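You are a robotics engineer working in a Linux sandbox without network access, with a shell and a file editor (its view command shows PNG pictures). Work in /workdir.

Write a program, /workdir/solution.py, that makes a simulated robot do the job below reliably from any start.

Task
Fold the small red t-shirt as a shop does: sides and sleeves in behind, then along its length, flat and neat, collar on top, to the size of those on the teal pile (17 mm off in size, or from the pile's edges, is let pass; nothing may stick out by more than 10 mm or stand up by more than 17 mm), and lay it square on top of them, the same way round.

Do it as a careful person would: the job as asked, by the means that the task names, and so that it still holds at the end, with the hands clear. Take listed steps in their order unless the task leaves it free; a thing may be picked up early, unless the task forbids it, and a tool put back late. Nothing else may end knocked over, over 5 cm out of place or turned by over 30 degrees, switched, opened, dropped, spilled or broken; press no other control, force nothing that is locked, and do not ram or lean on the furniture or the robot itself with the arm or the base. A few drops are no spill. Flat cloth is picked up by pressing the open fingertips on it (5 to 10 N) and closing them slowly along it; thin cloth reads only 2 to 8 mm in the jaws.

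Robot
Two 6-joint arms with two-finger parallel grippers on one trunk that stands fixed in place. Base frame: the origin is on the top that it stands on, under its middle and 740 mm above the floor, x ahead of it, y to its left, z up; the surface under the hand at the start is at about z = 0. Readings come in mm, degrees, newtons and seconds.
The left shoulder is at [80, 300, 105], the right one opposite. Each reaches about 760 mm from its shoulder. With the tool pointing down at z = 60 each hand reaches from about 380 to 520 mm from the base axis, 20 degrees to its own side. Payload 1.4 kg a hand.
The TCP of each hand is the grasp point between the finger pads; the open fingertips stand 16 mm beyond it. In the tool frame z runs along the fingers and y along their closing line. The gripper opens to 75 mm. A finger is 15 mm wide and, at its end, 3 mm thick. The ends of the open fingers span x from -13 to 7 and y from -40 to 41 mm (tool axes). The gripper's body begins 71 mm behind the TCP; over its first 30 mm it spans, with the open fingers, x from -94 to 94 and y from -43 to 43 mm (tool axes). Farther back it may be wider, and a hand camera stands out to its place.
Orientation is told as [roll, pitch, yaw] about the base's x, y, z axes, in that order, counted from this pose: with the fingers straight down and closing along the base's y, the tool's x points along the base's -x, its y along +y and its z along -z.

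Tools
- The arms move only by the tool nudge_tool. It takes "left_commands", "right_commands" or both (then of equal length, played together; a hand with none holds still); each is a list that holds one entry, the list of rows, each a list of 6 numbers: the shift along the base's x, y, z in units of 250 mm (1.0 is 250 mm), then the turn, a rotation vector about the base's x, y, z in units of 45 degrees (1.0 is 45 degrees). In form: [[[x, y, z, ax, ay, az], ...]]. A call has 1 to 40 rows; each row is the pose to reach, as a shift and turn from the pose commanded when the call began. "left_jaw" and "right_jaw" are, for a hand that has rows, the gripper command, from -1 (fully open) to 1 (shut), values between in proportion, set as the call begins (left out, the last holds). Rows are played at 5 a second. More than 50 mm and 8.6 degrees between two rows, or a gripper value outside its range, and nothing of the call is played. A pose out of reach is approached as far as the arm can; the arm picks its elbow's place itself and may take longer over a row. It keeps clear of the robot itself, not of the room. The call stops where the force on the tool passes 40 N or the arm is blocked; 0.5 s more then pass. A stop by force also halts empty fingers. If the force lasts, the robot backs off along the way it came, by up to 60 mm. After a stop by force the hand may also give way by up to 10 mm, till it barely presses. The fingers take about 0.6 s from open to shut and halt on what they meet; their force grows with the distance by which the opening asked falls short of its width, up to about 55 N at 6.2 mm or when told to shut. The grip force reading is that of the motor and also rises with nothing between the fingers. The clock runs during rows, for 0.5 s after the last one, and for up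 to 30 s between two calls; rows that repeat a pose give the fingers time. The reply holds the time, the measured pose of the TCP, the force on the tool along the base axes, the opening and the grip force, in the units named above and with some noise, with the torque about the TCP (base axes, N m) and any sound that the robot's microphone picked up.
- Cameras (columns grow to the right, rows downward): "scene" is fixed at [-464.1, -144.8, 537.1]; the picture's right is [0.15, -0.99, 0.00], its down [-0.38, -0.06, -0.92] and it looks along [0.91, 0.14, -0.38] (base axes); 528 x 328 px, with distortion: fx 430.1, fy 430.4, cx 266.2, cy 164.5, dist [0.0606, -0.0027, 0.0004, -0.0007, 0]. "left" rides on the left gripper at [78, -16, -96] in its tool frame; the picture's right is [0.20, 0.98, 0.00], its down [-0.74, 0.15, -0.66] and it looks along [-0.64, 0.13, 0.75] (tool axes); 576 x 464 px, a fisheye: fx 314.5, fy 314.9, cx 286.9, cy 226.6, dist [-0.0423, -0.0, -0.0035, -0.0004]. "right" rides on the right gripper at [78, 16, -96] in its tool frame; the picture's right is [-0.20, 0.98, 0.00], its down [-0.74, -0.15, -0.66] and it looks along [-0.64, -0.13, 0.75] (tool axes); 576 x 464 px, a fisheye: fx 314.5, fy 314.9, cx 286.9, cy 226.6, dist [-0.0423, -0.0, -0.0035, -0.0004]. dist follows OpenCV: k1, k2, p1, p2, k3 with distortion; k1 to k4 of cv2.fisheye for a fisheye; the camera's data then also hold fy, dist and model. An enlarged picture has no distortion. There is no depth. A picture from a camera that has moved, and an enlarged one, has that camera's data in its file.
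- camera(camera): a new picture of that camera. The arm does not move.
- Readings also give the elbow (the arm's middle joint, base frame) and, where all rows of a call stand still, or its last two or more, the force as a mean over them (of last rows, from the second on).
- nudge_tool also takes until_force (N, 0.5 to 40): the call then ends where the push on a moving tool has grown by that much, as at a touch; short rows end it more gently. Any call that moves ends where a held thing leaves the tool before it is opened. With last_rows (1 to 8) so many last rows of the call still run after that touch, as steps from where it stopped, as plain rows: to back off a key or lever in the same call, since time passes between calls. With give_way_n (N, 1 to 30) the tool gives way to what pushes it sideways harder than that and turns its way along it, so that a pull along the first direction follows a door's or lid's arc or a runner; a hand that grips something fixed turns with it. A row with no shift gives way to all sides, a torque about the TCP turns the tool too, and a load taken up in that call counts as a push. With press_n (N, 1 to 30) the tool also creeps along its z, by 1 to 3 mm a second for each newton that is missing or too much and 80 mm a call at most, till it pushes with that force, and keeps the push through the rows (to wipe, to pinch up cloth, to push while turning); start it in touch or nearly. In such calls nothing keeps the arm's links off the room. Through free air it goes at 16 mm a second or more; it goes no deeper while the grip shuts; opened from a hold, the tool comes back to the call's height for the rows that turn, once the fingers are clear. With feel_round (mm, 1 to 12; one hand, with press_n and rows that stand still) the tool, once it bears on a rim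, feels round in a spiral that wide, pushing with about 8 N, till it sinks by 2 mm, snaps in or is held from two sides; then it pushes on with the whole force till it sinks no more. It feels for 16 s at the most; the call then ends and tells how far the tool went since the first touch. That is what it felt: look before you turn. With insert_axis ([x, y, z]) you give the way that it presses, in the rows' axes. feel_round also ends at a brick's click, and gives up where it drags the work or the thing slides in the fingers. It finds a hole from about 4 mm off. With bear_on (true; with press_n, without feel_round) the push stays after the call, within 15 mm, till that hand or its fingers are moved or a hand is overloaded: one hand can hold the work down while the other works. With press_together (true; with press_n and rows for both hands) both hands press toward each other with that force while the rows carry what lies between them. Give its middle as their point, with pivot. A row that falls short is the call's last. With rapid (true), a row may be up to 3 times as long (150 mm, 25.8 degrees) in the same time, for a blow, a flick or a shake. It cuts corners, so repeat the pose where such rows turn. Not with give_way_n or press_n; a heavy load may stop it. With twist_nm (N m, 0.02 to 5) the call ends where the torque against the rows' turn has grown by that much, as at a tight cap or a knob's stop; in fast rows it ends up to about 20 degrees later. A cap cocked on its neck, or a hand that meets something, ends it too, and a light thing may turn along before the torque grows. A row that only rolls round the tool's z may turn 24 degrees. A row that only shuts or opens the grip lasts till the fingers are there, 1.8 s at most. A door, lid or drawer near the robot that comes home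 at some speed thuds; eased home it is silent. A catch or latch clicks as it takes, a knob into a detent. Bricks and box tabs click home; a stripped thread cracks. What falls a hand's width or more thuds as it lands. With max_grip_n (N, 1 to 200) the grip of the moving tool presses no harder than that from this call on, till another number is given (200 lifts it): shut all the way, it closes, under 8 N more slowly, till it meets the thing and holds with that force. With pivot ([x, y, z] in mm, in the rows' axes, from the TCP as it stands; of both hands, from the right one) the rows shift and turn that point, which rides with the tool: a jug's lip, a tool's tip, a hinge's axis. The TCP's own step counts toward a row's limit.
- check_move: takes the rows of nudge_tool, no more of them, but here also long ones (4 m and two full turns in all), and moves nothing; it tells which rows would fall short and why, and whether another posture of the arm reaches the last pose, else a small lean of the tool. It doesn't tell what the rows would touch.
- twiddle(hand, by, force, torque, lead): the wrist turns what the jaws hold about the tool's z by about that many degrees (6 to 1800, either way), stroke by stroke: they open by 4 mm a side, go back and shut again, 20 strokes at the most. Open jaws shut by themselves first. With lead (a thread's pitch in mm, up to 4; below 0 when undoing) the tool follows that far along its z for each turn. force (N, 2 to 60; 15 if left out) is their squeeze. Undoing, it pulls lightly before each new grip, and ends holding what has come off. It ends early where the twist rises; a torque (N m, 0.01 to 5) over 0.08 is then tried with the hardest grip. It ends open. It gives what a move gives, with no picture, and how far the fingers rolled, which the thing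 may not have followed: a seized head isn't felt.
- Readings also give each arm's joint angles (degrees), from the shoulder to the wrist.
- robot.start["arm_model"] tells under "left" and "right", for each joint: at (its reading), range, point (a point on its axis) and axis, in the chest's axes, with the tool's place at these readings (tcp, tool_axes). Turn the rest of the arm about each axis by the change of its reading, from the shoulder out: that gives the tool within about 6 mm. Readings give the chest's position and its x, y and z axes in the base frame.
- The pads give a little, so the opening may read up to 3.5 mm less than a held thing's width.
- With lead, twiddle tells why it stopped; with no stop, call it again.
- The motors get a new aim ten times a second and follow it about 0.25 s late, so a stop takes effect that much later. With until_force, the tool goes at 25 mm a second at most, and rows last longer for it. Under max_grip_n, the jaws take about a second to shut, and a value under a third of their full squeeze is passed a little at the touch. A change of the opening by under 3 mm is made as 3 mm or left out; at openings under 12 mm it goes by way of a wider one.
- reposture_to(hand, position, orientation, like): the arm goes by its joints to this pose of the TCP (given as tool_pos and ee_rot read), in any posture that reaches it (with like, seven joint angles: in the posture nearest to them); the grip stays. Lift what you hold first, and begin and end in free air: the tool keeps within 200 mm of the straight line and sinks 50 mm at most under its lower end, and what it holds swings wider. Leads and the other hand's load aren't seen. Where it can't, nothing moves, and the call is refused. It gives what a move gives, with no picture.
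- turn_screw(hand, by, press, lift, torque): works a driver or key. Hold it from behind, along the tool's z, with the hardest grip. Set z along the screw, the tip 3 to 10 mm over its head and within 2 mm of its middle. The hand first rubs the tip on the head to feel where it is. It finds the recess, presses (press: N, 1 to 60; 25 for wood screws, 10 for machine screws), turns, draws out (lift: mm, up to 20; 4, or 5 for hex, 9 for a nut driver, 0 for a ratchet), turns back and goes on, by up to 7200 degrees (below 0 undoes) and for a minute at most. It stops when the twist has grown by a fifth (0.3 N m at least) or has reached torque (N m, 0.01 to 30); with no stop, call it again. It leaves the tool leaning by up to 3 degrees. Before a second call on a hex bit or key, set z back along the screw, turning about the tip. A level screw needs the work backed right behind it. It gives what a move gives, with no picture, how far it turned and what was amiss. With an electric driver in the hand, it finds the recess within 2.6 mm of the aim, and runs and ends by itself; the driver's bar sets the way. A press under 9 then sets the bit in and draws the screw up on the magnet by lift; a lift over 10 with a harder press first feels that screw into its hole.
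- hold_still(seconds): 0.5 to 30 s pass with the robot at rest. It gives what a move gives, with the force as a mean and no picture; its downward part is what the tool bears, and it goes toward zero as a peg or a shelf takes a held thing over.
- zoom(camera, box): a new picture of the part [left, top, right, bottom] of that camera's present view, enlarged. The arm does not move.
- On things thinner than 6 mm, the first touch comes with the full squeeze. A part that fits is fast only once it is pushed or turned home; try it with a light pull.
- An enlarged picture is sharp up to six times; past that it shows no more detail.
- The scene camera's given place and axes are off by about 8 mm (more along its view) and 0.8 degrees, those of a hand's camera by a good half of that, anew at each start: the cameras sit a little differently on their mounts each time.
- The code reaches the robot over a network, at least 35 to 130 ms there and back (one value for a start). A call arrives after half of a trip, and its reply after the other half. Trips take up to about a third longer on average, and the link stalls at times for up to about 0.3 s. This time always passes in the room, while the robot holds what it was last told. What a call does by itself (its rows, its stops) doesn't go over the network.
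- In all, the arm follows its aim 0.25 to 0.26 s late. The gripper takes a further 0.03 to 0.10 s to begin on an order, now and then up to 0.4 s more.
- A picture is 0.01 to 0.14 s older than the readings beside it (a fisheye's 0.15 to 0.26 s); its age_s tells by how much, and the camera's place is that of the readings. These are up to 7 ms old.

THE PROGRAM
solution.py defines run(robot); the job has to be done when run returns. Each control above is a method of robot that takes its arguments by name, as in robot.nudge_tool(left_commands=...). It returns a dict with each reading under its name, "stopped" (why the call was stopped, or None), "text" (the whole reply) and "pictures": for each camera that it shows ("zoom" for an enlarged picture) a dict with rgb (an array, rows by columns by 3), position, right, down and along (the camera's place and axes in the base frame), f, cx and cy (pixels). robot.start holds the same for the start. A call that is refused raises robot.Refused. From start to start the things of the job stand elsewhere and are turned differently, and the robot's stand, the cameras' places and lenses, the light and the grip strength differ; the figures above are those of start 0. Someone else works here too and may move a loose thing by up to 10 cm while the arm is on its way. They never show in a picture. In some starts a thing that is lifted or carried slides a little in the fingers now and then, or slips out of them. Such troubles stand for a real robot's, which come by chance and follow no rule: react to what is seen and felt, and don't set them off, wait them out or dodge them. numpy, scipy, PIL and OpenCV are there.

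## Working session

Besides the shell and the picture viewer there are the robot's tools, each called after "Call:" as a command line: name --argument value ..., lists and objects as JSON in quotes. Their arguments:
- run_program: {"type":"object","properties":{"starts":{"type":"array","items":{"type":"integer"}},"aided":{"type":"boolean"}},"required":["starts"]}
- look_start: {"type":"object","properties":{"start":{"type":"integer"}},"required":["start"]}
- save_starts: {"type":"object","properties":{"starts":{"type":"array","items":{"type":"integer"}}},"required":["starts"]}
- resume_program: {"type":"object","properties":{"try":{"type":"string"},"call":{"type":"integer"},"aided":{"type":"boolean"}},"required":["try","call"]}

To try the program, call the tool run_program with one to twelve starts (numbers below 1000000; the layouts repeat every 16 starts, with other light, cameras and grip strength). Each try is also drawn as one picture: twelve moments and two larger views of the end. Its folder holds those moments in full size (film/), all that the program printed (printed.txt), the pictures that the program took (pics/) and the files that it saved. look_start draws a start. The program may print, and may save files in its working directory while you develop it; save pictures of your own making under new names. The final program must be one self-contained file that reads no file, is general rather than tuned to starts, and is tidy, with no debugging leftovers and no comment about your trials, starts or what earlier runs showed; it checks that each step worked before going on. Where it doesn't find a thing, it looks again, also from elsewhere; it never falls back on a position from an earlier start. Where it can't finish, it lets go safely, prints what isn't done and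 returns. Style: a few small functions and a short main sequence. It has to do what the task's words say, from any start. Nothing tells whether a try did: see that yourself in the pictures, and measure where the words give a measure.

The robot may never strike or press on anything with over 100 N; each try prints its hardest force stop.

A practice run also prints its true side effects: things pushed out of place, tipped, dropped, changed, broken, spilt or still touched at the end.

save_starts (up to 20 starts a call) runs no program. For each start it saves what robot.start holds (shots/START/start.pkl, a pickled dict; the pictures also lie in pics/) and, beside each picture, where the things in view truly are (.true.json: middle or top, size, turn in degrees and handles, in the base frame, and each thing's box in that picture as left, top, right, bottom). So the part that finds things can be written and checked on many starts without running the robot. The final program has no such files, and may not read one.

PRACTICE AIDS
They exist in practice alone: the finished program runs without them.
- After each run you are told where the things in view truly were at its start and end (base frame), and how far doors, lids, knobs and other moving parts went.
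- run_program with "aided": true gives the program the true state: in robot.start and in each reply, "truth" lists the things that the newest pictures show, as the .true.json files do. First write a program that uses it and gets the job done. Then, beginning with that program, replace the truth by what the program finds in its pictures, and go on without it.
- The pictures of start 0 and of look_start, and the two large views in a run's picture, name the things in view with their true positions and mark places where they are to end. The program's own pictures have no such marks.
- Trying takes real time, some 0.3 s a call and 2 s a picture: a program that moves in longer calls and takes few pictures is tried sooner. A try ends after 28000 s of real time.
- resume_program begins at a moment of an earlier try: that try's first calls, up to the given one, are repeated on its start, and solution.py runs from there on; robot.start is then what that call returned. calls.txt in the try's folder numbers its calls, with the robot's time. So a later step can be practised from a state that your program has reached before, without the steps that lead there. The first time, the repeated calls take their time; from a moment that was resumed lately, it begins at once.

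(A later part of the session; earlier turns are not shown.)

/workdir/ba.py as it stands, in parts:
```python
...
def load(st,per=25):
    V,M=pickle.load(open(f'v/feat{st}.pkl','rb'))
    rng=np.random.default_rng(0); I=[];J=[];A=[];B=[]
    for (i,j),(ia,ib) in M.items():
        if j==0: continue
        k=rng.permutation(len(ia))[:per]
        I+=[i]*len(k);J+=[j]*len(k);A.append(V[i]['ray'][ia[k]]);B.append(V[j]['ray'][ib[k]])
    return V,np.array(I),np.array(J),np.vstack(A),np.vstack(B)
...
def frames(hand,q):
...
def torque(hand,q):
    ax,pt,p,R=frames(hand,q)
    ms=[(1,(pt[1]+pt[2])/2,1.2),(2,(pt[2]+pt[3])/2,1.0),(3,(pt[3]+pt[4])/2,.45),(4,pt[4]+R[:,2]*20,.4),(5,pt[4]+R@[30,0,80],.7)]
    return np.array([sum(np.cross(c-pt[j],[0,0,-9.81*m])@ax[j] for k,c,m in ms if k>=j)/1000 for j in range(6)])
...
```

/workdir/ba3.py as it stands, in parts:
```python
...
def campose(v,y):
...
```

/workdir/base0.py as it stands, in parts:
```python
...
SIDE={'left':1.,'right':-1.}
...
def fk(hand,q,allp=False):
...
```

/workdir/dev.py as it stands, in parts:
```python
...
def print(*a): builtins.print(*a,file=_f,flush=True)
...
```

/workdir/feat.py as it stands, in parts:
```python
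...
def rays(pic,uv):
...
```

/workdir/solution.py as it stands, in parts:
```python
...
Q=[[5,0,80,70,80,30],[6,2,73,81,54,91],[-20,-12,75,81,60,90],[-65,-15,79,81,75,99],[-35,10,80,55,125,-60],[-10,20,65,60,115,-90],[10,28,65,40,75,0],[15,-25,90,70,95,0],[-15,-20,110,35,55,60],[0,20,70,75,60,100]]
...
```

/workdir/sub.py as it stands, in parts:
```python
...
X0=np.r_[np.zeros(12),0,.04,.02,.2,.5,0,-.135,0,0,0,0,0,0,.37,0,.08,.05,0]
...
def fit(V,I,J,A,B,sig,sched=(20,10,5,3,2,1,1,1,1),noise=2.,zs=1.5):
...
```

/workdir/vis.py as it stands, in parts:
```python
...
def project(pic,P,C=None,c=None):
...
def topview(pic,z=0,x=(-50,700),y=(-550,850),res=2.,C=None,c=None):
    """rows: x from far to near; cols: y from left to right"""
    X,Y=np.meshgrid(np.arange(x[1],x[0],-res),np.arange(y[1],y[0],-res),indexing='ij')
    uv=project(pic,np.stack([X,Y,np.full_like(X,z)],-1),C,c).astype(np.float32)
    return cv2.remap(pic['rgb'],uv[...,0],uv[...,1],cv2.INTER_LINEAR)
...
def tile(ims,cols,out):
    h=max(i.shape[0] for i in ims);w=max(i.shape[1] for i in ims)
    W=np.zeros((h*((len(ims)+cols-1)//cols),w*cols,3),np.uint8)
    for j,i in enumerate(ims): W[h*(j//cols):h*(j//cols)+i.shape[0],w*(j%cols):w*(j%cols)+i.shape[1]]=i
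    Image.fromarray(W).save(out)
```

Call:
run_program --starts '[0,1,2,3,5,6,7,8,10,12,13,15]' --aided true

```text
start 0: the program crashed; ended at 64 s after 50 calls; force stops 0; side effects: none; picture: runs/012_start0/film.png
truly, at the start (base frame, mm): small red t-shirt middle [280.0, -151.0, 43.0], its own corners (two of the hem, then the upper outer ends) [[295.0, -118.0, 8.0], [293.0, -178.0, 7.0], [319.0, -238.0, 7.0], [232.0, -107.0, 7.0]], the middle of its top edge [279.0, -184.0, 59.0], 17% lying open; shallow washing basket middle [285.0, -160.0, 28.0], turned 98.0 degrees; folded teal t-shirt middle [255.0, 566.0, 31.0], turned 121.0 degrees; folded teal t-shirt middle [253.0, 577.0, 10.0], turned 118.0 degrees
truly, at the end (base frame, mm): small red t-shirt middle [280.0, -151.0, 43.0], its own corners (two of the hem, then the upper outer ends) [[295.0, -118.0, 8.0], [293.0, -178.0, 7.0], [319.0, -238.0, 7.0], [232.0, -107.0, 7.0]], the middle of its top edge [279.0, -184.0, 59.0], 17% lying open; folded teal t-shirt middle [255.0, 566.0, 31.0], turned 121.0 degrees; folded teal t-shirt middle [253.0, 577.0, 10.0], turned 118.0 degrees; shallow washing basket middle [285.0, -160.0, 28.0], turned 98.0 degrees
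Traceback (most recent call last):
  File "solution.py", line 137, in run
    b.go(h,*aim(h,np.array(p)+[0,0,100],t),joint=True,**{h+'_jaw':1})
    ~~~~^^^^^^^^^^^^^^^^^^^^^^^^^^^^^^^^^^^^^^^^^^^^^^^^^^^^^^^^^^^^^
  File "solution.py", line 89, in go
    def go(s,h,p=None,R=None,**kw): return s.path({h:[(p,R)]},**kw)
                                           ~~~~~~^^^^^^^^^^^^^^^^^^
  File "solution.py", line 68, in path
    seg={h:[fk(h,a+(c-a)*i/n) for i in range(n+1)] for h,(a,c) in Q.items()}
                    ~^~
TypeError: unsupported operand type(s) for -: 'NoneType' and 'float'

start 1: the program crashed; ended at 63 s after 50 calls; force stops 0; side effects: none; picture: runs/012_start1/film.png
truly, at the start (base frame, mm): small red t-shirt middle [274.0, -257.0, 43.0], its own corners (two of the hem, then the upper outer ends) [[289.0, -225.0, 8.0], [288.0, -284.0, 7.0], [314.0, -344.0, 7.0], [226.0, -214.0, 7.0]], the middle of its top edge [274.0, -291.0, 59.0], 16% lying open; folded teal t-shirt middle [290.0, 379.0, 31.0], turned 61.0 degrees; shallow washing basket middle [279.0, -267.0, 28.0], turned 99.0 degrees; folded teal t-shirt middle [297.0, 381.0, 10.0], turned 59.0 degrees
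truly, at the end (base frame, mm): small red t-shirt middle [274.0, -257.0, 43.0], its own corners (two of the hem, then the upper outer ends) [[289.0, -225.0, 8.0], [288.0, -284.0, 7.0], [314.0, -344.0, 7.0], [226.0, -214.0, 7.0]], the middle of its top edge [274.0, -291.0, 59.0], 16% lying open; folded teal t-shirt middle [290.0, 379.0, 31.0], turned 61.0 degrees; folded teal t-shirt middle [297.0, 381.0, 10.0], turned 59.0 degrees; shallow washing basket middle [279.0, -267.0, 28.0], turned 99.0 degrees
Traceback (most recent call last):
  File "solution.py", line 137, in run
    b.go(h,*aim(h,np.array(p)+[0,0,100],t),joint=True,**{h+'_jaw':1})
    ~~~~^^^^^^^^^^^^^^^^^^^^^^^^^^^^^^^^^^^^^^^^^^^^^^^^^^^^^^^^^^^^^
  File "solution.py", line 89, in go
    def go(s,h,p=None,R=None,**kw): return s.path({h:[(p,R)]},**kw)
                                           ~~~~~~^^^^^^^^^^^^^^^^^^
  File "solution.py", line 68, in path
    seg={h:[fk(h,a+(c-a)*i/n) for i in range(n+1)] for h,(a,c) in Q.items()}
                    ~^~
TypeError: unsupported operand type(s) for -: 'NoneType' and 'float'

start 2: the program crashed; ended at 63 s after 50 calls; force stops 0; side effects: none; picture: runs/012_start2/film.png
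truly, at the start (base frame, mm): small red t-shirt middle [303.0, -112.0, 43.0], its own corners (two of the hem, then the upper outer ends) [[319.0, -81.0, 8.0], [315.0, -140.0, 7.0], [339.0, -201.0, 7.0], [256.0, -67.0, 7.0]], the middle of its top edge [301.0, -146.0, 59.0], 16% lying open; shallow washing basket middle [307.0, -122.0, 28.0], turned 96.0 degrees; folded teal t-shirt middle [254.0, 532.0, 31.0], turned 107.0 degrees; folded teal t-shirt middle [252.0, 536.0, 10.0], turned 104.0 degrees
truly, at the end (base frame, mm): small red t-shirt middle [303.0, -112.0, 43.0], its own corners (two of the hem, then the upper outer ends) [[319.0, -81.0, 8.0], [315.0, -140.0, 7.0], [339.0, -201.0, 7.0], [256.0, -67.0, 7.0]], the middle of its top edge [301.0, -146.0, 59.0], 16% lying open; folded teal t-shirt middle [254.0, 532.0, 31.0], turned 107.0 degrees; folded teal t-shirt middle [252.0, 536.0, 10.0], turned 104.0 degrees; shallow washing basket middle [307.0, -122.0, 28.0], turned 96.0 degrees
Traceback (most recent call last):
  File "solution.py", line 137, in run
    b.go(h,*aim(h,np.array(p)+[0,0,100],t),joint=True,**{h+'_jaw':1})
    ~~~~^^^^^^^^^^^^^^^^^^^^^^^^^^^^^^^^^^^^^^^^^^^^^^^^^^^^^^^^^^^^^
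  File "solution.py", line 89, in go
    def go(s,h,p=None,R=None,**kw): return s.path({h:[(p,R)]},**kw)
                                           ~~~~~~^^^^^^^^^^^^^^^^^^
  File "solution.py", line 68, in path
    seg={h:[fk(h,a+(c-a)*i/n) for i in range(n+1)] for h,(a,c) in Q.items()}
                    ~^~
TypeError: unsupported operand type(s) for -: 'NoneType' and 'float'

start 3: the program crashed; ended at 62 s after 50 calls; force stops 0; side effects: none; picture: runs/012_start3/film.png
truly, at the start (base frame, mm): small red t-shirt middle [306.0, -200.0, 43.0], its own corners (two of the hem, then the upper outer ends) [[335.0, -179.0, 8.0], [305.0, -231.0, 7.0], [299.0, -295.0, 7.0], [285.0, -138.0, 7.0]], the middle of its top edge [290.0, -229.0, 59.0], 17% lying open; shallow washing basket middle [306.0, -211.0, 28.0], turned 70.0 degrees; folded teal t-shirt middle [376.0, 454.0, 31.0], turned 78.0 degrees; folded teal t-shirt middle [379.0, 466.0, 10.0], turned 76.0 degrees
truly, at the end (base frame, mm): small red t-shirt middle [306.0, -200.0, 43.0], its own corners (two of the hem, then the upper outer ends) [[335.0, -179.0, 8.0], [305.0, -231.0, 7.0], [299.0, -295.0, 7.0], [285.0, -138.0, 7.0]], the middle of its top edge [290.0, -229.0, 59.0], 17% lying open; folded teal t-shirt middle [376.0, 454.0, 31.0], turned 78.0 degrees; folded teal t-shirt middle [379.0, 466.0, 10.0], turned 76.0 degrees; shallow washing basket middle [306.0, -211.0, 28.0], turned 70.0 degrees
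Traceback (most recent call last):
  File "solution.py", line 137, in run
    b.go(h,*aim(h,np.array(p)+[0,0,100],t),joint=True,**{h+'_jaw':1})
    ~~~~^^^^^^^^^^^^^^^^^^^^^^^^^^^^^^^^^^^^^^^^^^^^^^^^^^^^^^^^^^^^^
  File "solution.py", line 89, in go
    def go(s,h,p=None,R=None,**kw): return s.path({h:[(p,R)]},**kw)
                                           ~~~~~~^^^^^^^^^^^^^^^^^^
  File "solution.py", line 68, in path
    seg={h:[fk(h,a+(c-a)*i/n) for i in range(n+1)] for h,(a,c) in Q.items()}
                    ~^~
TypeError: unsupported operand type(s) for -: 'NoneType' and 'float'

start 5: the program crashed; ended at 61 s after 50 calls; force stops 0; side effects: none; picture: runs/012_start5/film.png
truly, at the start (base frame, mm): small red t-shirt middle [365.0, -115.0, 42.0], its own corners (two of the hem, then the upper outer ends) [[370.0, -79.0, 8.0], [387.0, -137.0, 7.0], [428.0, -186.0, 7.0], [306.0, -87.0, 7.0]], the middle of its top edge [375.0, -147.0, 59.0], 16% lying open; shallow washing basket middle [373.0, -122.0, 28.0], turned 116.0 degrees; folded teal t-shirt middle [317.0, 529.0, 31.0], turned 87.0 degrees; folded teal t-shirt middle [319.0, 540.0, 10.0], turned 85.0 degrees
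truly, at the end (base frame, mm): small red t-shirt middle [365.0, -115.0, 42.0], its own corners (two of the hem, then the upper outer ends) [[370.0, -79.0, 8.0], [387.0, -137.0, 7.0], [428.0, -186.0, 7.0], [306.0, -87.0, 7.0]], the middle of its top edge [375.0, -147.0, 59.0], 16% lying open; folded teal t-shirt middle [317.0, 529.0, 31.0], turned 87.0 degrees; folded teal t-shirt middle [319.0, 540.0, 10.0], turned 85.0 degrees; shallow washing basket middle [373.0, -122.0, 28.0], turned 116.0 degrees
Traceback (most recent call last):
  File "solution.py", line 137, in run
    b.go(h,*aim(h,np.array(p)+[0,0,100],t),joint=True,**{h+'_jaw':1})
    ~~~~^^^^^^^^^^^^^^^^^^^^^^^^^^^^^^^^^^^^^^^^^^^^^^^^^^^^^^^^^^^^^
  File "solution.py", line 89, in go
    def go(s,h,p=None,R=None,**kw): return s.path({h:[(p,R)]},**kw)
                                           ~~~~~~^^^^^^^^^^^^^^^^^^
  File "solution.py", line 68, in path
    seg={h:[fk(h,a+(c-a)*i/n) for i in range(n+1)] for h,(a,c) in Q.items()}
                    ~^~
TypeError: unsupported operand type(s) for -: 'NoneType' and 'float'

start 6: the program crashed; ended at 62 s after 50 calls; force stops 0; side effects: none; picture: runs/012_start6/film.png
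truly, at the start (base frame, mm): small red t-shirt middle [339.0, -100.0, 43.0], its own corners (two of the hem, then the upper outer ends) [[369.0, -81.0, 8.0], [337.0, -131.0, 7.0], [328.0, -195.0, 7.0], [321.0, -38.0, 7.0]], the middle of its top edge [322.0, -129.0, 59.0], 16% lying open; shallow washing basket middle [339.0, -111.0, 28.0], turned 67.0 degrees; folded teal t-shirt middle [366.0, 617.0, 31.0], turned 105.0 degrees; folded teal t-shirt middle [363.0, 619.0, 10.0], turned 103.0 degrees
truly, at the end (base frame, mm): small red t-shirt middle [339.0, -100.0, 43.0], its own corners (two of the hem, then the upper outer ends) [[369.0, -81.0, 8.0], [337.0, -131.0, 7.0], [328.0, -195.0, 7.0], [321.0, -38.0, 7.0]], the middle of its top edge [322.0, -129.0, 59.0], 16% lying open; shallow washing basket middle [339.0, -111.0, 28.0], turned 67.0 degrees
Traceback (most recent call last):
  File "solution.py", line 137, in run
    b.go(h,*aim(h,np.array(p)+[0,0,100],t),joint=True,**{h+'_jaw':1})
    ~~~~^^^^^^^^^^^^^^^^^^^^^^^^^^^^^^^^^^^^^^^^^^^^^^^^^^^^^^^^^^^^^
  File "solution.py", line 89, in go
    def go(s,h,p=None,R=None,**kw): return s.path({h:[(p,R)]},**kw)
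                                           ~~~~~~^^^^^^^^^^^^^^^^^^
  File "solution.py", line 68, in path
    seg={h:[fk(h,a+(c-a)*i/n) for i in range(n+1)] for h,(a,c) in Q.items()}
                    ~^~
TypeError: unsupported operand type(s) for -: 'NoneType' and 'float'

start 7: the program crashed; ended at 64 s after 50 calls; force stops 0; side effects: none; picture: runs/012_start7/film.png
truly, at the start (base frame, mm): small red t-shirt middle [333.0, -99.0, 43.0], its own corners (two of the hem, then the upper outer ends) [[338.0, -63.0, 8.0], [355.0, -120.0, 7.0], [398.0, -169.0, 7.0], [274.0, -72.0, 7.0]], the middle of its top edge [344.0, -130.0, 59.0], 17% lying open; shallow washing basket middle [341.0, -106.0, 28.0], turned 116.0 degrees; folded teal t-shirt middle [229.0, 484.0, 31.0], turned 73.0 degrees; folded teal t-shirt middle [234.0, 491.0, 10.0], turned 70.0 degrees
truly, at the end (base frame, mm): small red t-shirt middle [333.0, -99.0, 43.0], its own corners (two of the hem, then the upper outer ends) [[338.0, -63.0, 8.0], [355.0, -120.0, 7.0], [398.0, -169.0, 7.0], [274.0, -72.0, 7.0]], the middle of its top edge [344.0, -130.0, 59.0], 17% lying open; folded teal t-shirt middle [229.0, 484.0, 31.0], turned 73.0 degrees; folded teal t-shirt middle [234.0, 491.0, 10.0], turned 70.0 degrees; shallow washing basket middle [341.0, -106.0, 28.0], turned 116.0 degrees
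Traceback (most recent call last):
  File "solution.py", line 137, in run
    b.go(h,*aim(h,np.array(p)+[0,0,100],t),joint=True,**{h+'_jaw':1})
    ~~~~^^^^^^^^^^^^^^^^^^^^^^^^^^^^^^^^^^^^^^^^^^^^^^^^^^^^^^^^^^^^^
  File "solution.py", line 89, in go
    def go(s,h,p=None,R=None,**kw): return s.path({h:[(p,R)]},**kw)
                                           ~~~~~~^^^^^^^^^^^^^^^^^^
  File "solution.py", line 68, in path
    seg={h:[fk(h,a+(c-a)*i/n) for i in range(n+1)] for h,(a,c) in Q.items()}
                    ~^~
TypeError: unsupported operand type(s) for -: 'NoneType' and 'float'

start 8: the program crashed; ended at 67 s after 50 calls; force stops 0; side effects: none; picture: runs/012_start8/film.png
truly, at the start (base frame, mm): small red t-shirt middle [308.0, -176.0, 43.0], its own corners (two of the hem, then the upper outer ends) [[308.0, -140.0, 8.0], [333.0, -194.0, 7.0], [382.0, -236.0, 7.0], [246.0, -158.0, 7.0]], the middle of its top edge [323.0, -206.0, 59.0], 17% lying open; shallow washing basket middle [317.0, -182.0, 28.0], turned 125.0 degrees; folded teal t-shirt middle [214.0, 612.0, 31.0], turned 108.0 degrees; folded teal t-shirt middle [212.0, 617.0, 10.0], turned 105.0 degrees
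truly, at the end (base frame, mm): small red t-shirt middle [308.0, -176.0, 43.0], its own corners (two of the hem, then the upper outer ends) [[308.0, -140.0, 8.0], [333.0, -194.0, 7.0], [382.0, -236.0, 7.0], [246.0, -158.0, 7.0]], the middle of its top edge [323.0, -206.0, 59.0], 17% lying open; folded teal t-shirt middle [214.0, 612.0, 31.0], turned 108.0 degrees; folded teal t-shirt middle [212.0, 617.0, 10.0], turned 105.0 degrees; shallow washing basket middle [317.0, -182.0, 28.0], turned 125.0 degrees
Traceback (most recent call last):
  File "solution.py", line 137, in run
    b.go(h,*aim(h,np.array(p)+[0,0,100],t),joint=True,**{h+'_jaw':1})
    ~~~~^^^^^^^^^^^^^^^^^^^^^^^^^^^^^^^^^^^^^^^^^^^^^^^^^^^^^^^^^^^^^
  File "solution.py", line 89, in go
    def go(s,h,p=None,R=None,**kw): return s.path({h:[(p,R)]},**kw)
                                           ~~~~~~^^^^^^^^^^^^^^^^^^
  File "solution.py", line 68, in path
    seg={h:[fk(h,a+(c-a)*i/n) for i in range(n+1)] for h,(a,c) in Q.items()}
                    ~^~
TypeError: unsupported operand type(s) for -: 'NoneType' and 'float'

start 10: the program crashed; ended at 64 s after 50 calls; force stops 0; side effects: none; picture: runs/012_start10/film.png
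truly, at the start (base frame, mm): small red t-shirt middle [350.0, -124.0, 43.0], its own corners (two of the hem, then the upper outer ends) [[372.0, -95.0, 8.0], [359.0, -153.0, 7.0], [373.0, -216.0, 7.0], [311.0, -72.0, 7.0]], the middle of its top edge [344.0, -156.0, 59.0], 17% lying open; shallow washing basket middle [354.0, -134.0, 28.0], turned 88.0 degrees; folded teal t-shirt middle [366.0, 503.0, 31.0], turned 85.0 degrees; folded teal t-shirt middle [368.0, 516.0, 10.0], turned 83.0 degrees
truly, at the end (base frame, mm): small red t-shirt middle [350.0, -124.0, 43.0], its own corners (two of the hem, then the upper outer ends) [[372.0, -95.0, 8.0], [359.0, -153.0, 7.0], [373.0, -216.0, 7.0], [311.0, -72.0, 7.0]], the middle of its top edge [344.0, -156.0, 59.0], 17% lying open; folded teal t-shirt middle [366.0, 503.0, 31.0], turned 85.0 degrees; folded teal t-shirt middle [368.0, 516.0, 10.0], turned 83.0 degrees; shallow washing basket middle [354.0, -134.0, 28.0], turned 88.0 degrees
Traceback (most recent call last):
  File "solution.py", line 137, in run
    b.go(h,*aim(h,np.array(p)+[0,0,100],t),joint=True,**{h+'_jaw':1})
    ~~~~^^^^^^^^^^^^^^^^^^^^^^^^^^^^^^^^^^^^^^^^^^^^^^^^^^^^^^^^^^^^^
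  File "solution.py", line 89, in go
    def go(s,h,p=None,R=None,**kw): return s.path({h:[(p,R)]},**kw)
                                           ~~~~~~^^^^^^^^^^^^^^^^^^
  File "solution.py", line 68, in path
    seg={h:[fk(h,a+(c-a)*i/n) for i in range(n+1)] for h,(a,c) in Q.items()}
                    ~^~
TypeError: unsupported operand type(s) for -: 'NoneType' and 'float'

start 12: the program crashed; ended at 62 s after 50 calls; force stops 0; side effects: none; picture: runs/012_start12/film.png
truly, at the start (base frame, mm): small red t-shirt middle [346.0, -98.0, 43.0], its own corners (two of the hem, then the upper outer ends) [[362.0, -66.0, 8.0], [359.0, -126.0, 7.0], [382.0, -186.0, 7.0], [299.0, -53.0, 7.0]], the middle of its top edge [344.0, -131.0, 59.0], 16% lying open; shallow washing basket middle [350.0, -107.0, 28.0], turned 97.0 degrees; folded teal t-shirt middle [245.0, 495.0, 31.0], turned 63.0 degrees; folded teal t-shirt middle [252.0, 497.0, 10.0], turned 60.0 degrees
truly, at the end (base frame, mm): small red t-shirt middle [346.0, -98.0, 43.0], its own corners (two of the hem, then the upper outer ends) [[362.0, -66.0, 8.0], [359.0, -126.0, 7.0], [382.0, -186.0, 7.0], [299.0, -53.0, 7.0]], the middle of its top edge [344.0, -131.0, 59.0], 16% lying open; folded teal t-shirt middle [245.0, 495.0, 31.0], turned 63.0 degrees; folded teal t-shirt middle [252.0, 497.0, 10.0], turned 60.0 degrees; shallow washing basket middle [350.0, -107.0, 28.0], turned 97.0 degrees
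Traceback (most recent call last):
  File "solution.py", line 137, in run
    b.go(h,*aim(h,np.array(p)+[0,0,100],t),joint=True,**{h+'_jaw':1})
    ~~~~^^^^^^^^^^^^^^^^^^^^^^^^^^^^^^^^^^^^^^^^^^^^^^^^^^^^^^^^^^^^^
  File "solution.py", line 89, in go
    def go(s,h,p=None,R=None,**kw): return s.path({h:[(p,R)]},**kw)
                                           ~~~~~~^^^^^^^^^^^^^^^^^^
  File "solution.py", line 68, in path
    seg={h:[fk(h,a+(c-a)*i/n) for i in range(n+1)] for h,(a,c) in Q.items()}
                    ~^~
TypeError: unsupported operand type(s) for -: 'NoneType' and 'float'

start 13: the program crashed; ended at 64 s after 50 calls; force stops 0; side effects: none; picture: runs/012_start13/film.png
truly, at the start (base frame, mm): small red t-shirt middle [347.0, -228.0, 43.0], its own corners (two of the hem, then the upper outer ends) [[378.0, -211.0, 8.0], [343.0, -259.0, 7.0], [329.0, -322.0, 7.0], [333.0, -165.0, 7.0]], the middle of its top edge [328.0, -256.0, 59.0], 17% lying open; shallow washing basket middle [346.0, -239.0, 28.0], turned 63.0 degrees; folded teal t-shirt middle [342.0, 481.0, 31.0], turned 84.0 degrees; folded teal t-shirt middle [344.0, 495.0, 10.0], turned 82.0 degrees
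truly, at the end (base frame, mm): small red t-shirt middle [347.0, -228.0, 43.0], its own corners (two of the hem, then the upper outer ends) [[378.0, -211.0, 8.0], [343.0, -259.0, 7.0], [329.0, -322.0, 7.0], [333.0, -165.0, 7.0]], the middle of its top edge [328.0, -256.0, 59.0], 17% lying open; folded teal t-shirt middle [342.0, 481.0, 31.0], turned 84.0 degrees; folded teal t-shirt middle [344.0, 495.0, 10.0], turned 82.0 degrees; shallow washing basket middle [346.0, -239.0, 28.0], turned 63.0 degrees
Traceback (most recent call last):
  File "solution.py", line 137, in run
    b.go(h,*aim(h,np.array(p)+[0,0,100],t),joint=True,**{h+'_jaw':1})
    ~~~~^^^^^^^^^^^^^^^^^^^^^^^^^^^^^^^^^^^^^^^^^^^^^^^^^^^^^^^^^^^^^
  File "solution.py", line 89, in go
    def go(s,h,p=None,R=None,**kw): return s.path({h:[(p,R)]},**kw)
                                           ~~~~~~^^^^^^^^^^^^^^^^^^
  File "solution.py", line 68, in path
    seg={h:[fk(h,a+(c-a)*i/n) for i in range(n+1)] for h,(a,c) in Q.items()}
                    ~^~
TypeError: unsupported operand type(s) for -: 'NoneType' and 'float'

start 15: the program crashed; ended at 63 s after 50 calls; force stops 0; side effects: none; picture: runs/012_start15/film.png
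truly, at the start (base frame, mm): small red t-shirt middle [385.0, -186.0, 43.0], its own corners (two of the hem, then the upper outer ends) [[389.0, -151.0, 8.0], [407.0, -208.0, 7.0], [450.0, -255.0, 7.0], [325.0, -161.0, 7.0]], the middle of its top edge [395.0, -218.0, 59.0], 17% lying open; shallow washing basket middle [393.0, -193.0, 28.0], turned 118.0 degrees; folded teal t-shirt middle [363.0, 583.0, 31.0], turned 78.0 degrees; folded teal t-shirt middle [366.0, 594.0, 10.0], turned 75.0 degrees
truly, at the end (base frame, mm): small red t-shirt middle [385.0, -186.0, 43.0], its own corners (two of the hem, then the upper outer ends) [[389.0, -151.0, 8.0], [407.0, -208.0, 7.0], [450.0, -255.0, 7.0], [325.0, -161.0, 7.0]], the middle of its top edge [395.0, -218.0, 59.0], 17% lying open; shallow washing basket middle [393.0, -193.0, 28.0], turned 118.0 degrees
Traceback (most recent call last):
  File "solution.py", line 137, in run
    b.go(h,*aim(h,np.array(p)+[0,0,100],t),joint=True,**{h+'_jaw':1})
    ~~~~^^^^^^^^^^^^^^^^^^^^^^^^^^^^^^^^^^^^^^^^^^^^^^^^^^^^^^^^^^^^^
  File "solution.py", line 89, in go
    def go(s,h,p=None,R=None,**kw): return s.path({h:[(p,R)]},**kw)
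                                           ~~~~~~^^^^^^^^^^^^^^^^^^
  File "solution.py", line 68, in path
    seg={h:[fk(h,a+(c-a)*i/n) for i in range(n+1)] for h,(a,c) in Q.items()}
                    ~^~
TypeError: unsupported operand type(s) for -: 'NoneType' and 'float'
```

```bash
cd /workdir && cat > cal.py <<'EOF'
import numpy as np, cv2, pickle, sys, time
from base0 import *
from ba import frames, torque
from ba2 import campose
from sub import fit, X0, tcp
from vis import *
from feat import rays
np.set_printoptions(precision=1,suppress=True,linewidth=170)
STARTS=[0,1,2,3,5,6,7,8,10,12,13,15]
def free(h,pic):
    m=np.ones((464,576),np.uint8); P=np.array([(190,140),(20,300),(60,400),(100,464),(470,464),(505,380),(495,305),(378,172),(350,195),(330,350),(270,350),(250,380),(180,375),(205,250),(220,155)],float)
    P=(P-[286.9,226.6])*pic['f']/314.5*[SIDE[h],1]+[pic['cx'],pic['cy']]
    cv2.fillPoly(m,[P.astype(np.int32)],0); Y,X=np.mgrid[:464,:576]; m[np.hypot(X-pic['cx'],Y-pic['cy'])>pic['f']*.98]=0
    return m
def views(st,run='012'):
    L=pickle.load(open(f'runs/{run}_start{st}/log.pkl','rb')); V=[]; prev={}
    for e in L:
        h=e['cam']; p=e['pic']; q=np.array(e[h+'_joint angles'])[[0,1,3,4,5,6]]
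        V.append(dict(h=h,pic=p,q=q,tau=torque(h,q),dir=np.sign(q-prev.get(h,q)),c=np.array(p['position']),C=np.c_[p['right'],p['down'],p['along']],e=e)); prev[h]=q
    return V
def match(V):
    sift=cv2.SIFT_create(1000,contrastThreshold=.012)
    for v in V:
        kp,d=sift.detectAndCompute(cv2.cvtColor(v['pic']['rgb'],cv2.COLOR_RGB2GRAY),free(v['h'],v['pic']))
        v['ray']=rays(v['pic'],np.array([k.pt for k in kp])); v['d']=np.sqrt(d/d.sum(1,keepdims=True))
    I=[];J=[];A=[];B=[]
    for i,a in enumerate(V):
        for j,b in enumerate(V[:i]):
            S=a['d']@b['d'].T; k=S.argmax(1); n=np.arange(len(k)); s1=S[n,k]; mutual=S.argmax(0)[k]==n; S[n,k]=0
            ok=mutual&(1-s1<.6*(1-S.max(1)))
            t=a['c']-b['c']; ok&=np.abs(np.cross(a['ray']@a['C'].T,b['ray'][k]@b['C'].T)@t)<.17*np.linalg.norm(t)
            if ok.sum()<8: continue
            I+=[i]*ok.sum();J+=[j]*ok.sum();A.append(a['ray'][ok]);B.append(b['ray'][k[ok]])
    return np.array(I),np.array(J),np.vstack(A),np.vstack(B)
SIG=np.r_[1.2,.6,.8,2.5,1.7,2.2,[3.5]*3,[.3]*3,[1e-3]*18]
if __name__=='__main__':
    for st in STARTS:
        V=views(st); t=time.time(); D=match(V[:22]); t1=time.time(); x,m=fit(V,*D,SIG); pickle.dump((D,x),open(f'v/cal{st}.pkl','wb'))
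        print(st,len(D[0]),f'{t1-t:.1f} {time.time()-t1:.1f}',m.round(2),x[:9],x[30:39],'touch',[v['e'][v['h']+'_tool_pos'][2] for v in V[22:]])
EOF
time python3 cal.py
```

```text
0 2946 3.3 0.3 0.57 [-1.8 -0.  -0.4  2.9 -0.6  2.6 -8.4  3.4  3.6] [ 0.8 -0.2 -0.6 -0.7 -2.4  1.  -3.2  1.   0.3] touch [16.8, 18.2, 20.5]
1 2255 3.8 0.2 0.69 [ 1.8 -0.4 -0.3  0.9  3.4  2.7  2.  -1.3 -4.6] [-1.  -0.3  0.5  4.1 -0.8  2.9  3.2 -0.5  0.3] touch [16.2, 16.8, 21.4]
2 5006 3.5 0.3 0.49 [-0.8 -0.6 -0.2 -0.7 -0.3 -0.6  3.1 -4.  -2.8] [ 1.1 -0.2 -1.  -2.   1.4  2.7  0.7  0.4  1.2] touch [16.6, 16.2, 19.4]
3 2963 3.9 0.2 0.6 [-0.2 -0.1 -0.3  0.6  0.3  2.6  1.5 -2.9 -1.8] [-0.4 -0.1 -0.5  0.4 -2.6  0.6 -3.1  1.7  1.5] touch [16.6, 16.9, 23.2]
5 4505 4.2 0.3 0.56 [-0.6 -0.2 -0.4  1.7 -0.  -0.  -6.9  4.3  4.5] [ 0.9 -0.4 -0.5  0.4  0.9  3.6 -5.8  1.3  7.9] touch [15.7, 17.4, 20.3]
6 3951 3.9 0.3 0.57 [-2.1 -0.2 -0.2  1.6 -2.6 -0.3 -2.4  3.2  0.8] [ 0.9 -0.6 -0.4 -2.5 -1.3 -2.1 -1.8  2.1  2.7] touch [16.8, 17.6, 19.0]
7 4442 3.3 0.2 0.62 [ 0.6 -0.3 -0.2  2.2  3.3  1.1  3.7  0.9 -2. ] [ 0.8 -0.4 -0.2  1.1  1.3  2.3  2.9  1.  -3.7] touch [15.0, 16.9, 19.6]
8 3138 3.4 0.3 0.58 [-2.  -0.4 -0.5  0.1  0.3 -1.4  0.7 -0.3  2.2] [ 1.8 -0.5 -0.8 -5.1 -1.4  3.5 -0.4 -3.  -1.3] touch [15.9, 16.5, 19.0]
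10 4567 3.4 0.3 0.48 [-0.6 -0.5  0.4  3.  -0.7  2.4  1.9  1.5 -0.5] [ 0.  -0.2 -0.2  2.1 -0.9 -3.7  2.2 -0.1 -1.3] touch [16.1, 17.6, 19.6]
12 3685 4.0 0.3 0.59 [-2.3 -0.4  0.2  4.   0.7  2.4 -1.1  2.4 -6. ] [ 2.8 -0.7 -0.4 -1.6  2.6  1.5  0.3 -0.5 -5.1] touch [16.1, 18.3, 17.7]
13 4731 3.7 0.3 0.62 [-1.1 -0.5 -0.5 -0.8  2.9 -2.   4.5 -2.3 -4.4] [ 2.4 -0.5 -0.8 -4.7  1.3  3.5  2.2  0.2 -3.1] touch [15.7, 14.9, 21.7]
15 4133 3.4 0.4 0.58 [-1.4 -0.   0.2  3.9 -1.7  1.7  1.6 -4.8 -2.8] [ 1.5 -0.3 -0.5  1.5  1.4 -0.7  0.2  0.2 -1.3] touch [16.1, 18.7, 20.4]
real	0m48.933s
user	1m3.196s
sys	0m9.450s
```

```bash
cd /workdir && cat > chk.py <<'EOF'
from cal import *
ims=[]
def rect(t):
    c0=np.array(t['centre'][:2]); a=np.radians(t['yaw']); Rz=np.array([[np.cos(a),-np.sin(a)],[np.sin(a),np.cos(a)]])
    return c0+(np.array([[1,1],[1,-1],[-1,-1],[-1,1]])*np.array(t['size'][:2])/2)@Rz.T
if __name__=='__main__':
  for st in (0,1,8,12):
    V=views(st); D,x=pickle.load(open(f'v/cal{st}.pkl','rb')); T=[t for v in V for t in v['e']['truth']]
    for name,k,z in (('teal',8,42),('basket',4,55),('basket',5,55)):
        t=max([t for t in T if name in t['name']],key=lambda t:t['centre'][2]); c0=np.array(t['centre'][:2]); cor=rect(t)
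        v=V[k]; h=v['h']; c,C,_=campose(v,x[30*(h=='right'):][:30]); X=(int(c0[0])-170,int(c0[0])+170); Y=(int(c0[1])-170,int(c0[1])+170)
        im=topview(v['pic'],z,X,Y,1.,C,c).copy(); cv2.polylines(im,[np.c_[Y[1]-cor[:,1],X[1]-cor[:,0]].round().astype(np.int32)],True,(255,0,255),1); cv2.putText(im,f'{st} {h} {c.round()}',(0,12),0,.4,(255,255,255)); ims.append(im)
  tile([ims[3*i+j] for j in range(3) for i in range(4)],4,'v/a.png')
EOF
python3 chk.py
```

```text
(no output)
```

View /workdir/v/a.png

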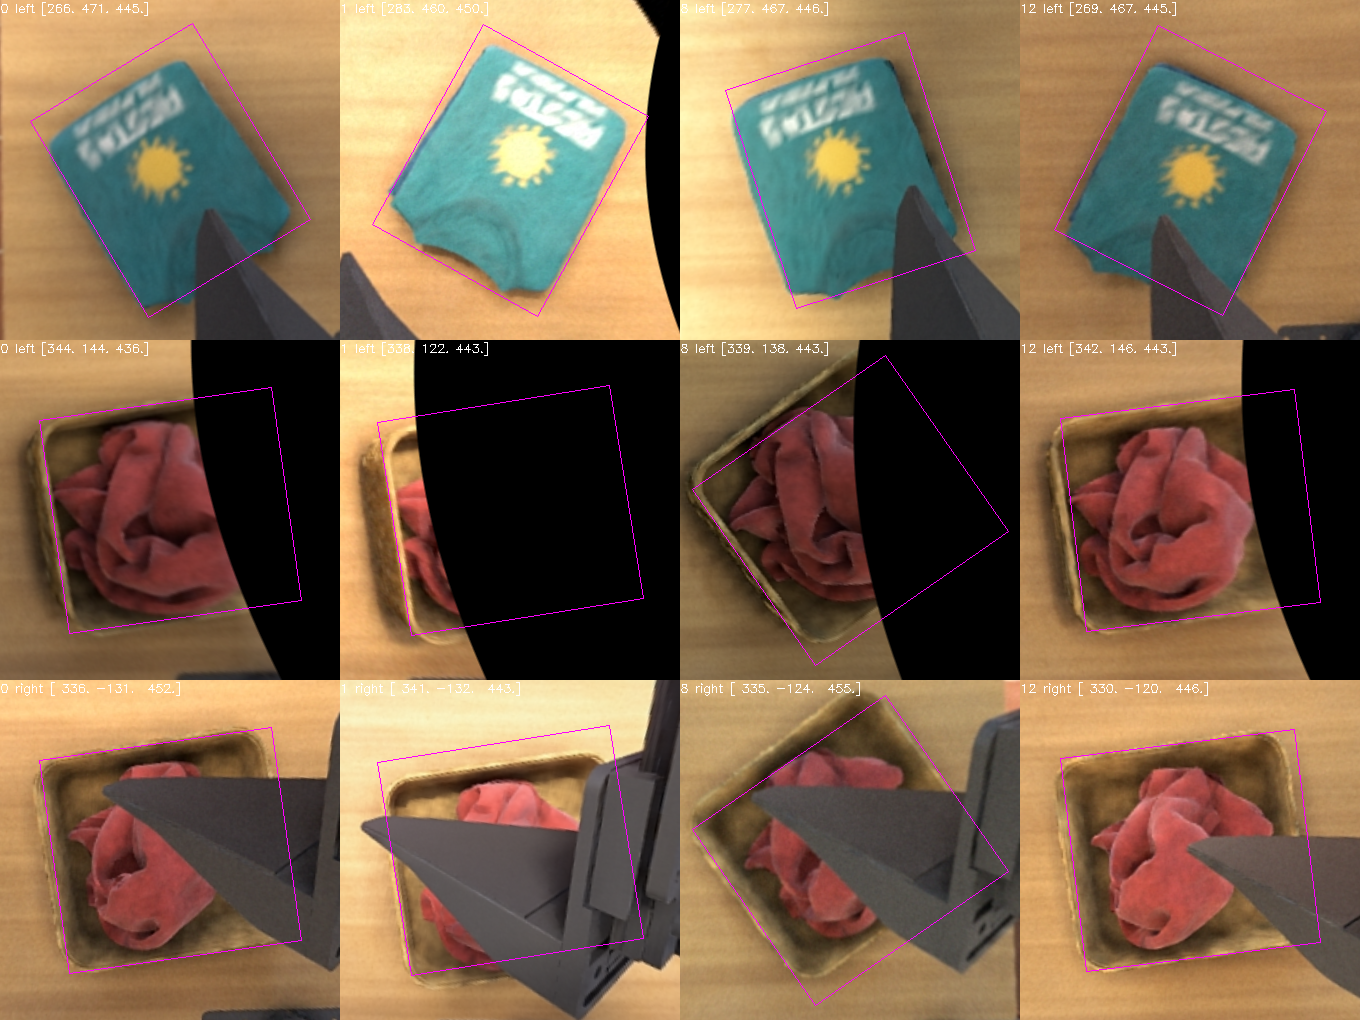

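```bash
cd /workdir && cat > chk2.py <<'EOF'
from cal import *
def tops(V,x,ks,z=0,X=(60,640),Y=(-300,500),res=2.):
    out=[]
    for k in ks:
        v=V[k]; c,C,_=campose(v,x[30*(v['h']=='right'):][:30]); p=dict(v['pic']); p['rgb']=p['rgb']*free(v['h'],p)[...,None]
        out.append(topview(p,z,X,Y,res,C,c))
    return out
if __name__=='__main__':
  ims=[]
  for st in (0,1,8):
    V=views(st); D,x=pickle.load(open(f'v/cal{st}.pkl','rb'))
    for t in tops(V,x,(4,5,20)):
        g=cv2.cvtColor(t,cv2.COLOR_RGB2GRAY).astype(np.float32); g=np.log(g+5); g=g-cv2.GaussianBlur(g,(0,0),5); ims.append(np.dstack([np.clip(128+g*1500,0,255).astype(np.uint8)]*3))
  tile(ims,3,'v/a.png')
  for st in STARTS:
    V=views(st); (I,J,A,B),x=pickle.load(open(f'v/cal{st}.pkl','rb'))
    P=[campose(v,x[30*(v['h']=='right'):][:30]) for v in V]; c=np.array([p[0] for p in P]); C=np.array([p[1] for p in P])
    ra=np.einsum('nij,nj->ni',C[I],A); rb=np.einsum('nij,nj->ni',C[J],B); t=c[J]-c[I]; n=np.cross(ra,rb); nn=(n*n).sum(1)
    s=(np.cross(t,rb)*n).sum(1)/nn; X=c[I]+s[:,None]*ra; gap=np.abs((t*n).sum(1))/np.sqrt(nn)
    near=(s>0)&(s<800)&(np.abs(X[:,2])<150); cross=I%2!=J%2
    print(st,'near',near.sum(),'cross near',(near&cross).sum(),'gap',np.median(gap[near]).round(1),np.median(gap[near&cross]).round(1),'cross all',cross.sum(), 'floor z',np.median(X[(X[:,2]<-600)&(X[:,2]>-900)&(s<2000),2]).round())
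EOF
python3 chk2.py
```

```text
0 near 259 cross near 16 gap 1.6 11.1 cross all 732 floor z -743.0
1 near 257 cross near 3 gap 0.7 225.0 cross all 671 floor z -747.0
2 near 359 cross near 23 gap 1.1 55.6 cross all 1445 floor z -744.0
3 near 560 cross near 17 gap 0.9 64.5 cross all 763 floor z -736.0
5 near 475 cross near 29 gap 0.8 35.0 cross all 1233 floor z -741.0
6 near 259 cross near 21 gap 1.4 14.0 cross all 1017 floor z -726.0
7 near 300 cross near 43 gap 1.8 44.2 cross all 1406 floor z -743.0
8 near 173 cross near 10 gap 2.0 45.2 cross all 759 floor z -729.0
10 near 518 cross near 30 gap 0.7 72.1 cross all 1126 floor z -748.0
12 near 334 cross near 19 gap 0.8 27.1 cross all 1026 floor z -735.0
13 near 564 cross near 16 gap 0.8 107.3 cross all 1361 floor z -746.0
15 near 547 cross near 31 gap 0.9 50.6 cross all 1073 floor z -732.0
```

View /workdir/v/a.png

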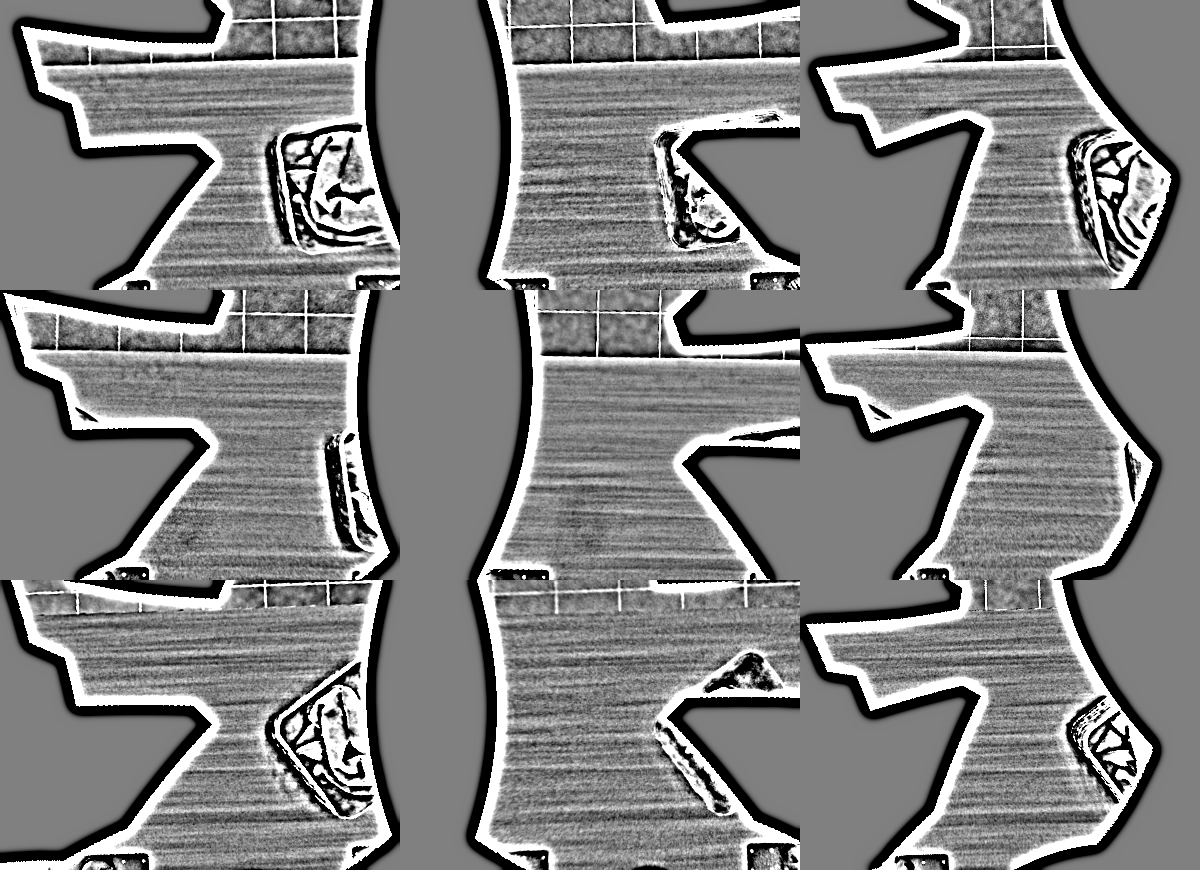

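```bash
cd /workdir && cat > cal2.py <<'EOF'
from cal import *
from chk import rect
def grain(V,x,ks,res=2.,X=(100,600),Y=(-450,600)):
    T={}
    gx,gy=np.meshgrid(np.arange(X[1],X[0],-res),np.arange(Y[1],Y[0],-res),indexing='ij'); G=np.stack([gx,gy,0*gx],-1)
    for k in ks:
        v=V[k]; c,C,_=campose(v,x[30*(v['h']=='right'):][:30]); uv=project(v['pic'],G,C,c).astype(np.float32)
        im=cv2.remap(v['pic']['rgb'],uv[...,0],uv[...,1],cv2.INTER_LINEAR).astype(np.float32); ok=cv2.remap(free(v['h'],v['pic']),uv[...,0],uv[...,1],cv2.INTER_NEAREST)>0
        ok&=np.linalg.norm(G-c,axis=-1)<1.45*c[2]
        g=np.log(im[...,1]+im[...,2]+10); g=cv2.GaussianBlur(g,(0,0),1.5,sigmaY=.6); g-=cv2.GaussianBlur(g,(0,0),4)
        ok&=np.abs(g)<.06
        T[k]=(np.where(ok,g,0).astype(np.float32),ok,c,C)
    I=[];J=[];A=[];B=[];S=[]
    h,w,m=20,20,14
    for i in ks:
        for j in ks:
            if j>=i: continue
            a,b=T[i],T[j]
            for r in range(h+m,G.shape[0]-h-m,h):
                for c in range(w+m,G.shape[1]-w-m,w):
                    s=np.s_[r-h:r+h,c-w:c+w]
                    if a[1][s].mean()<.98 or b[1][s].mean()<.98: continue
                    N=cv2.matchTemplate(b[0][r-h-m:r+h+m,c-w-3:c+w+3],a[0][s],cv2.TM_CCOEFF_NORMED); u,v=np.unravel_index(N.argmax(),N.shape)
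                    if N[u,v]<.65 or not 0<u<2*m: continue
                    du=(N[u-1,v]-N[u+1,v])/(2*(N[u-1,v]-2*N[u,v]+N[u+1,v])); P=G[r,c]; Q=P-np.array([u+du-m,v-3,0])*res
                    ra=(P-a[2])@a[3]; rb=(Q-b[2])@b[3]; I.append(i);J.append(j);A.append(ra/np.linalg.norm(ra));B.append(rb/np.linalg.norm(rb)); S.append(np.r_[Q[:2]-P[:2],N[u,v]])
    return np.array(I),np.array(J),np.array(A),np.array(B),np.array(S)
if __name__=='__main__':
  for st in STARTS:
    V=views(st); D,x=pickle.load(open(f'v/cal{st}.pkl','rb')); t=time.time()
    *E,S=grain(V,x,(2,3,4,5,6,7,20,21)); cr=E[0]%2!=E[1]%2; t=time.time()-t
    E=[e[cr] for e in E]
    x2,m=fit(V,*[np.concatenate([d]+[e]*3) for d,e in zip(D,E)],SIG,sched=(20,10,5,3,2,2,2,2,1,1))
    *E2,S2=grain(V,x2,(2,3,4,5,6,7,20,21)); c2=E2[0]%2!=E2[1]%2
    sg=np.where(E2[0]%2,1,-1); s1=np.where(E[0]%2,1,-1)
    print(st,f'{t:.1f}',cr.sum(),(~cr).sum(),'dx cross',np.percentile(S[cr,0]*s1,(10,50,90)),'->',np.percentile((S2[:,0]*sg)[c2],(10,50,90)),'same',np.percentile(S2[~c2,0],(10,50,90)),x2[:4],x2[30:34],m.round(2))
    pickle.dump(x2,open(f'v/cal2_{st}.pkl','wb'))
EOF
time python3 cal2.py
```

```text
0 0.8 148 127 dx cross [-2.5 -0.5  1.4] -> [-1.1 -0.1  1.5] same [-1.5 -0.2  1.5] [-1.8 -0.5  0.5  2.3] [ 0.7 -0.3 -0.5 -0.9] 0.52
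1 0.9 252 212 dx cross [6.3 7.5 8.6] -> [-0.4 -0.   0.5] same [-1.   0.1  0.8] [ 2.4 -0.7  0.2  0.6] [-1.7 -0.2  0.3  4.2] 0.37
2 0.6 123 169 dx cross [-0.8  1.4  2.5] -> [-1.5  0.1  0.8] same [-2.2 -0.6  0.9] [-0.7 -0.5 -0.3 -0.7] [ 1.  -0.3 -0.7 -2.2] 0.45
3 0.9 242 210 dx cross [0.8 2.2 3.4] -> [-1.3 -0.4  1.3] same [-2.2 -0.9  1.4] [-0.3 -0.8  0.8  0.2] [-0.5 -0.3 -0.   0.1] 0.51
5 0.4 62 37 dx cross [2.6 3.3 4.1] -> [-1.1 -0.   0.2] same [-0.5  0.4  1.5] [-0.4 -0.3 -0.3  1.7] [ 0.7 -0.4 -0.2  0.1] 0.52
6 0.5 79 112 dx cross [-3.8 -2.2 -0.1] -> [-0.6 -0.2  1.1] same [-1.6 -0.2  1.2] [-2.2 -0.5  0.3  1.3] [ 1.  -0.6 -0.4 -2.5] 0.54
7 0.4 47 73 dx cross [1.8 2.5 3.2] -> [-0.6  0.   0.7] same [-1.4 -0.5  0.6] [ 0.8 -0.2 -0.4  2.3] [ 0.6 -0.4 -0.2  1.1] 0.6
8 0.8 246 205 dx cross [-4.7 -0.4  2.7] -> [-1.5  0.1  1.7] same [-2.5 -0.   1.2] [-2.  -0.9  0.4 -0.5] [ 1.6 -0.4 -0.8 -5.2] 0.49
10 0.5 72 45 dx cross [-1.8 -0.7  0.2] -> [-1.  -0.1  0.2] same [-0.   0.3  1.6] [-0.6 -0.4  0.3  3. ] [ 0.  -0.3 -0.2  2.1] 0.43
12 0.4 69 122 dx cross [-3.  -1.2  0.4] -> [-1.1  0.2  0.6] same [-1.2  0.1  0.8] [-2.3 -0.4  0.2  4. ] [ 2.8 -0.5 -0.8 -1.4] 0.56
13 0.5 127 86 dx cross [0.  1.4 3.3] -> [-0.9 -0.2  1. ] same [-1.6 -0.2  0.6] [-1.  -0.7 -0.2 -0.9] [ 2.2 -0.4 -1.  -4.6] 0.56
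15 0.5 180 174 dx cross [-3.4 -2.6 -1.6] -> [-0.6 -0.   0.5] same [-0.6  0.   0.7] [-1.6 -0.2  0.6  3.7] [ 1.6 -0.5 -0.1  1.3] 0.47
real	0m18.678s
user	0m23.146s
sys	0m1.011s
```

```bash
cd /workdir && cat > chk3.py <<'EOF'
from cal import *
ims=[]
for st in STARTS:
    V=views(st); x=pickle.load(open(f'v/cal2_{st}.pkl','rb'))
    for k in (22,24):
        v=V[k]; h=v['h']; y=x[30*(h=='right'):][:30]; c,C,_=campose(v,y)
        ax,pt,p,R=frames(h,v['q']+y[:6]+y[12:18]*v['tau']+y[24:30]*np.tanh(v['tau']/.05)+y[18:24]*v['dir'])
        tip=p+R@[0,0,16]; uv=project(v['pic'],tip,C,c); p0,R0=fk(h,v['q']); uv0=project(v['pic'],p0+R0@[0,0,16])
        o=uv0.round().astype(int)-35; im=cv2.resize(v['pic']['rgb'][o[1]:o[1]+70,o[0]:o[0]+70],None,fx=2,fy=2); im=(np.clip(im/im.max(),0,1)**.6*255).astype(np.uint8)
        cv2.circle(im,tuple(((uv-o)*2+.5).round().astype(int)),2,(0,255,0),-1); cv2.circle(im,tuple(((uv0-o)*2).round().astype(int)),2,(255,0,0),-1); cv2.putText(im,f'{st}{h[0]} z{tip[2]:.1f}',(0,12),0,.4,(255,255,255)); ims.append(im)
tile(ims,8,'v/a.png')
EOF
python3 chk3.py
```

```text
(no output)
```

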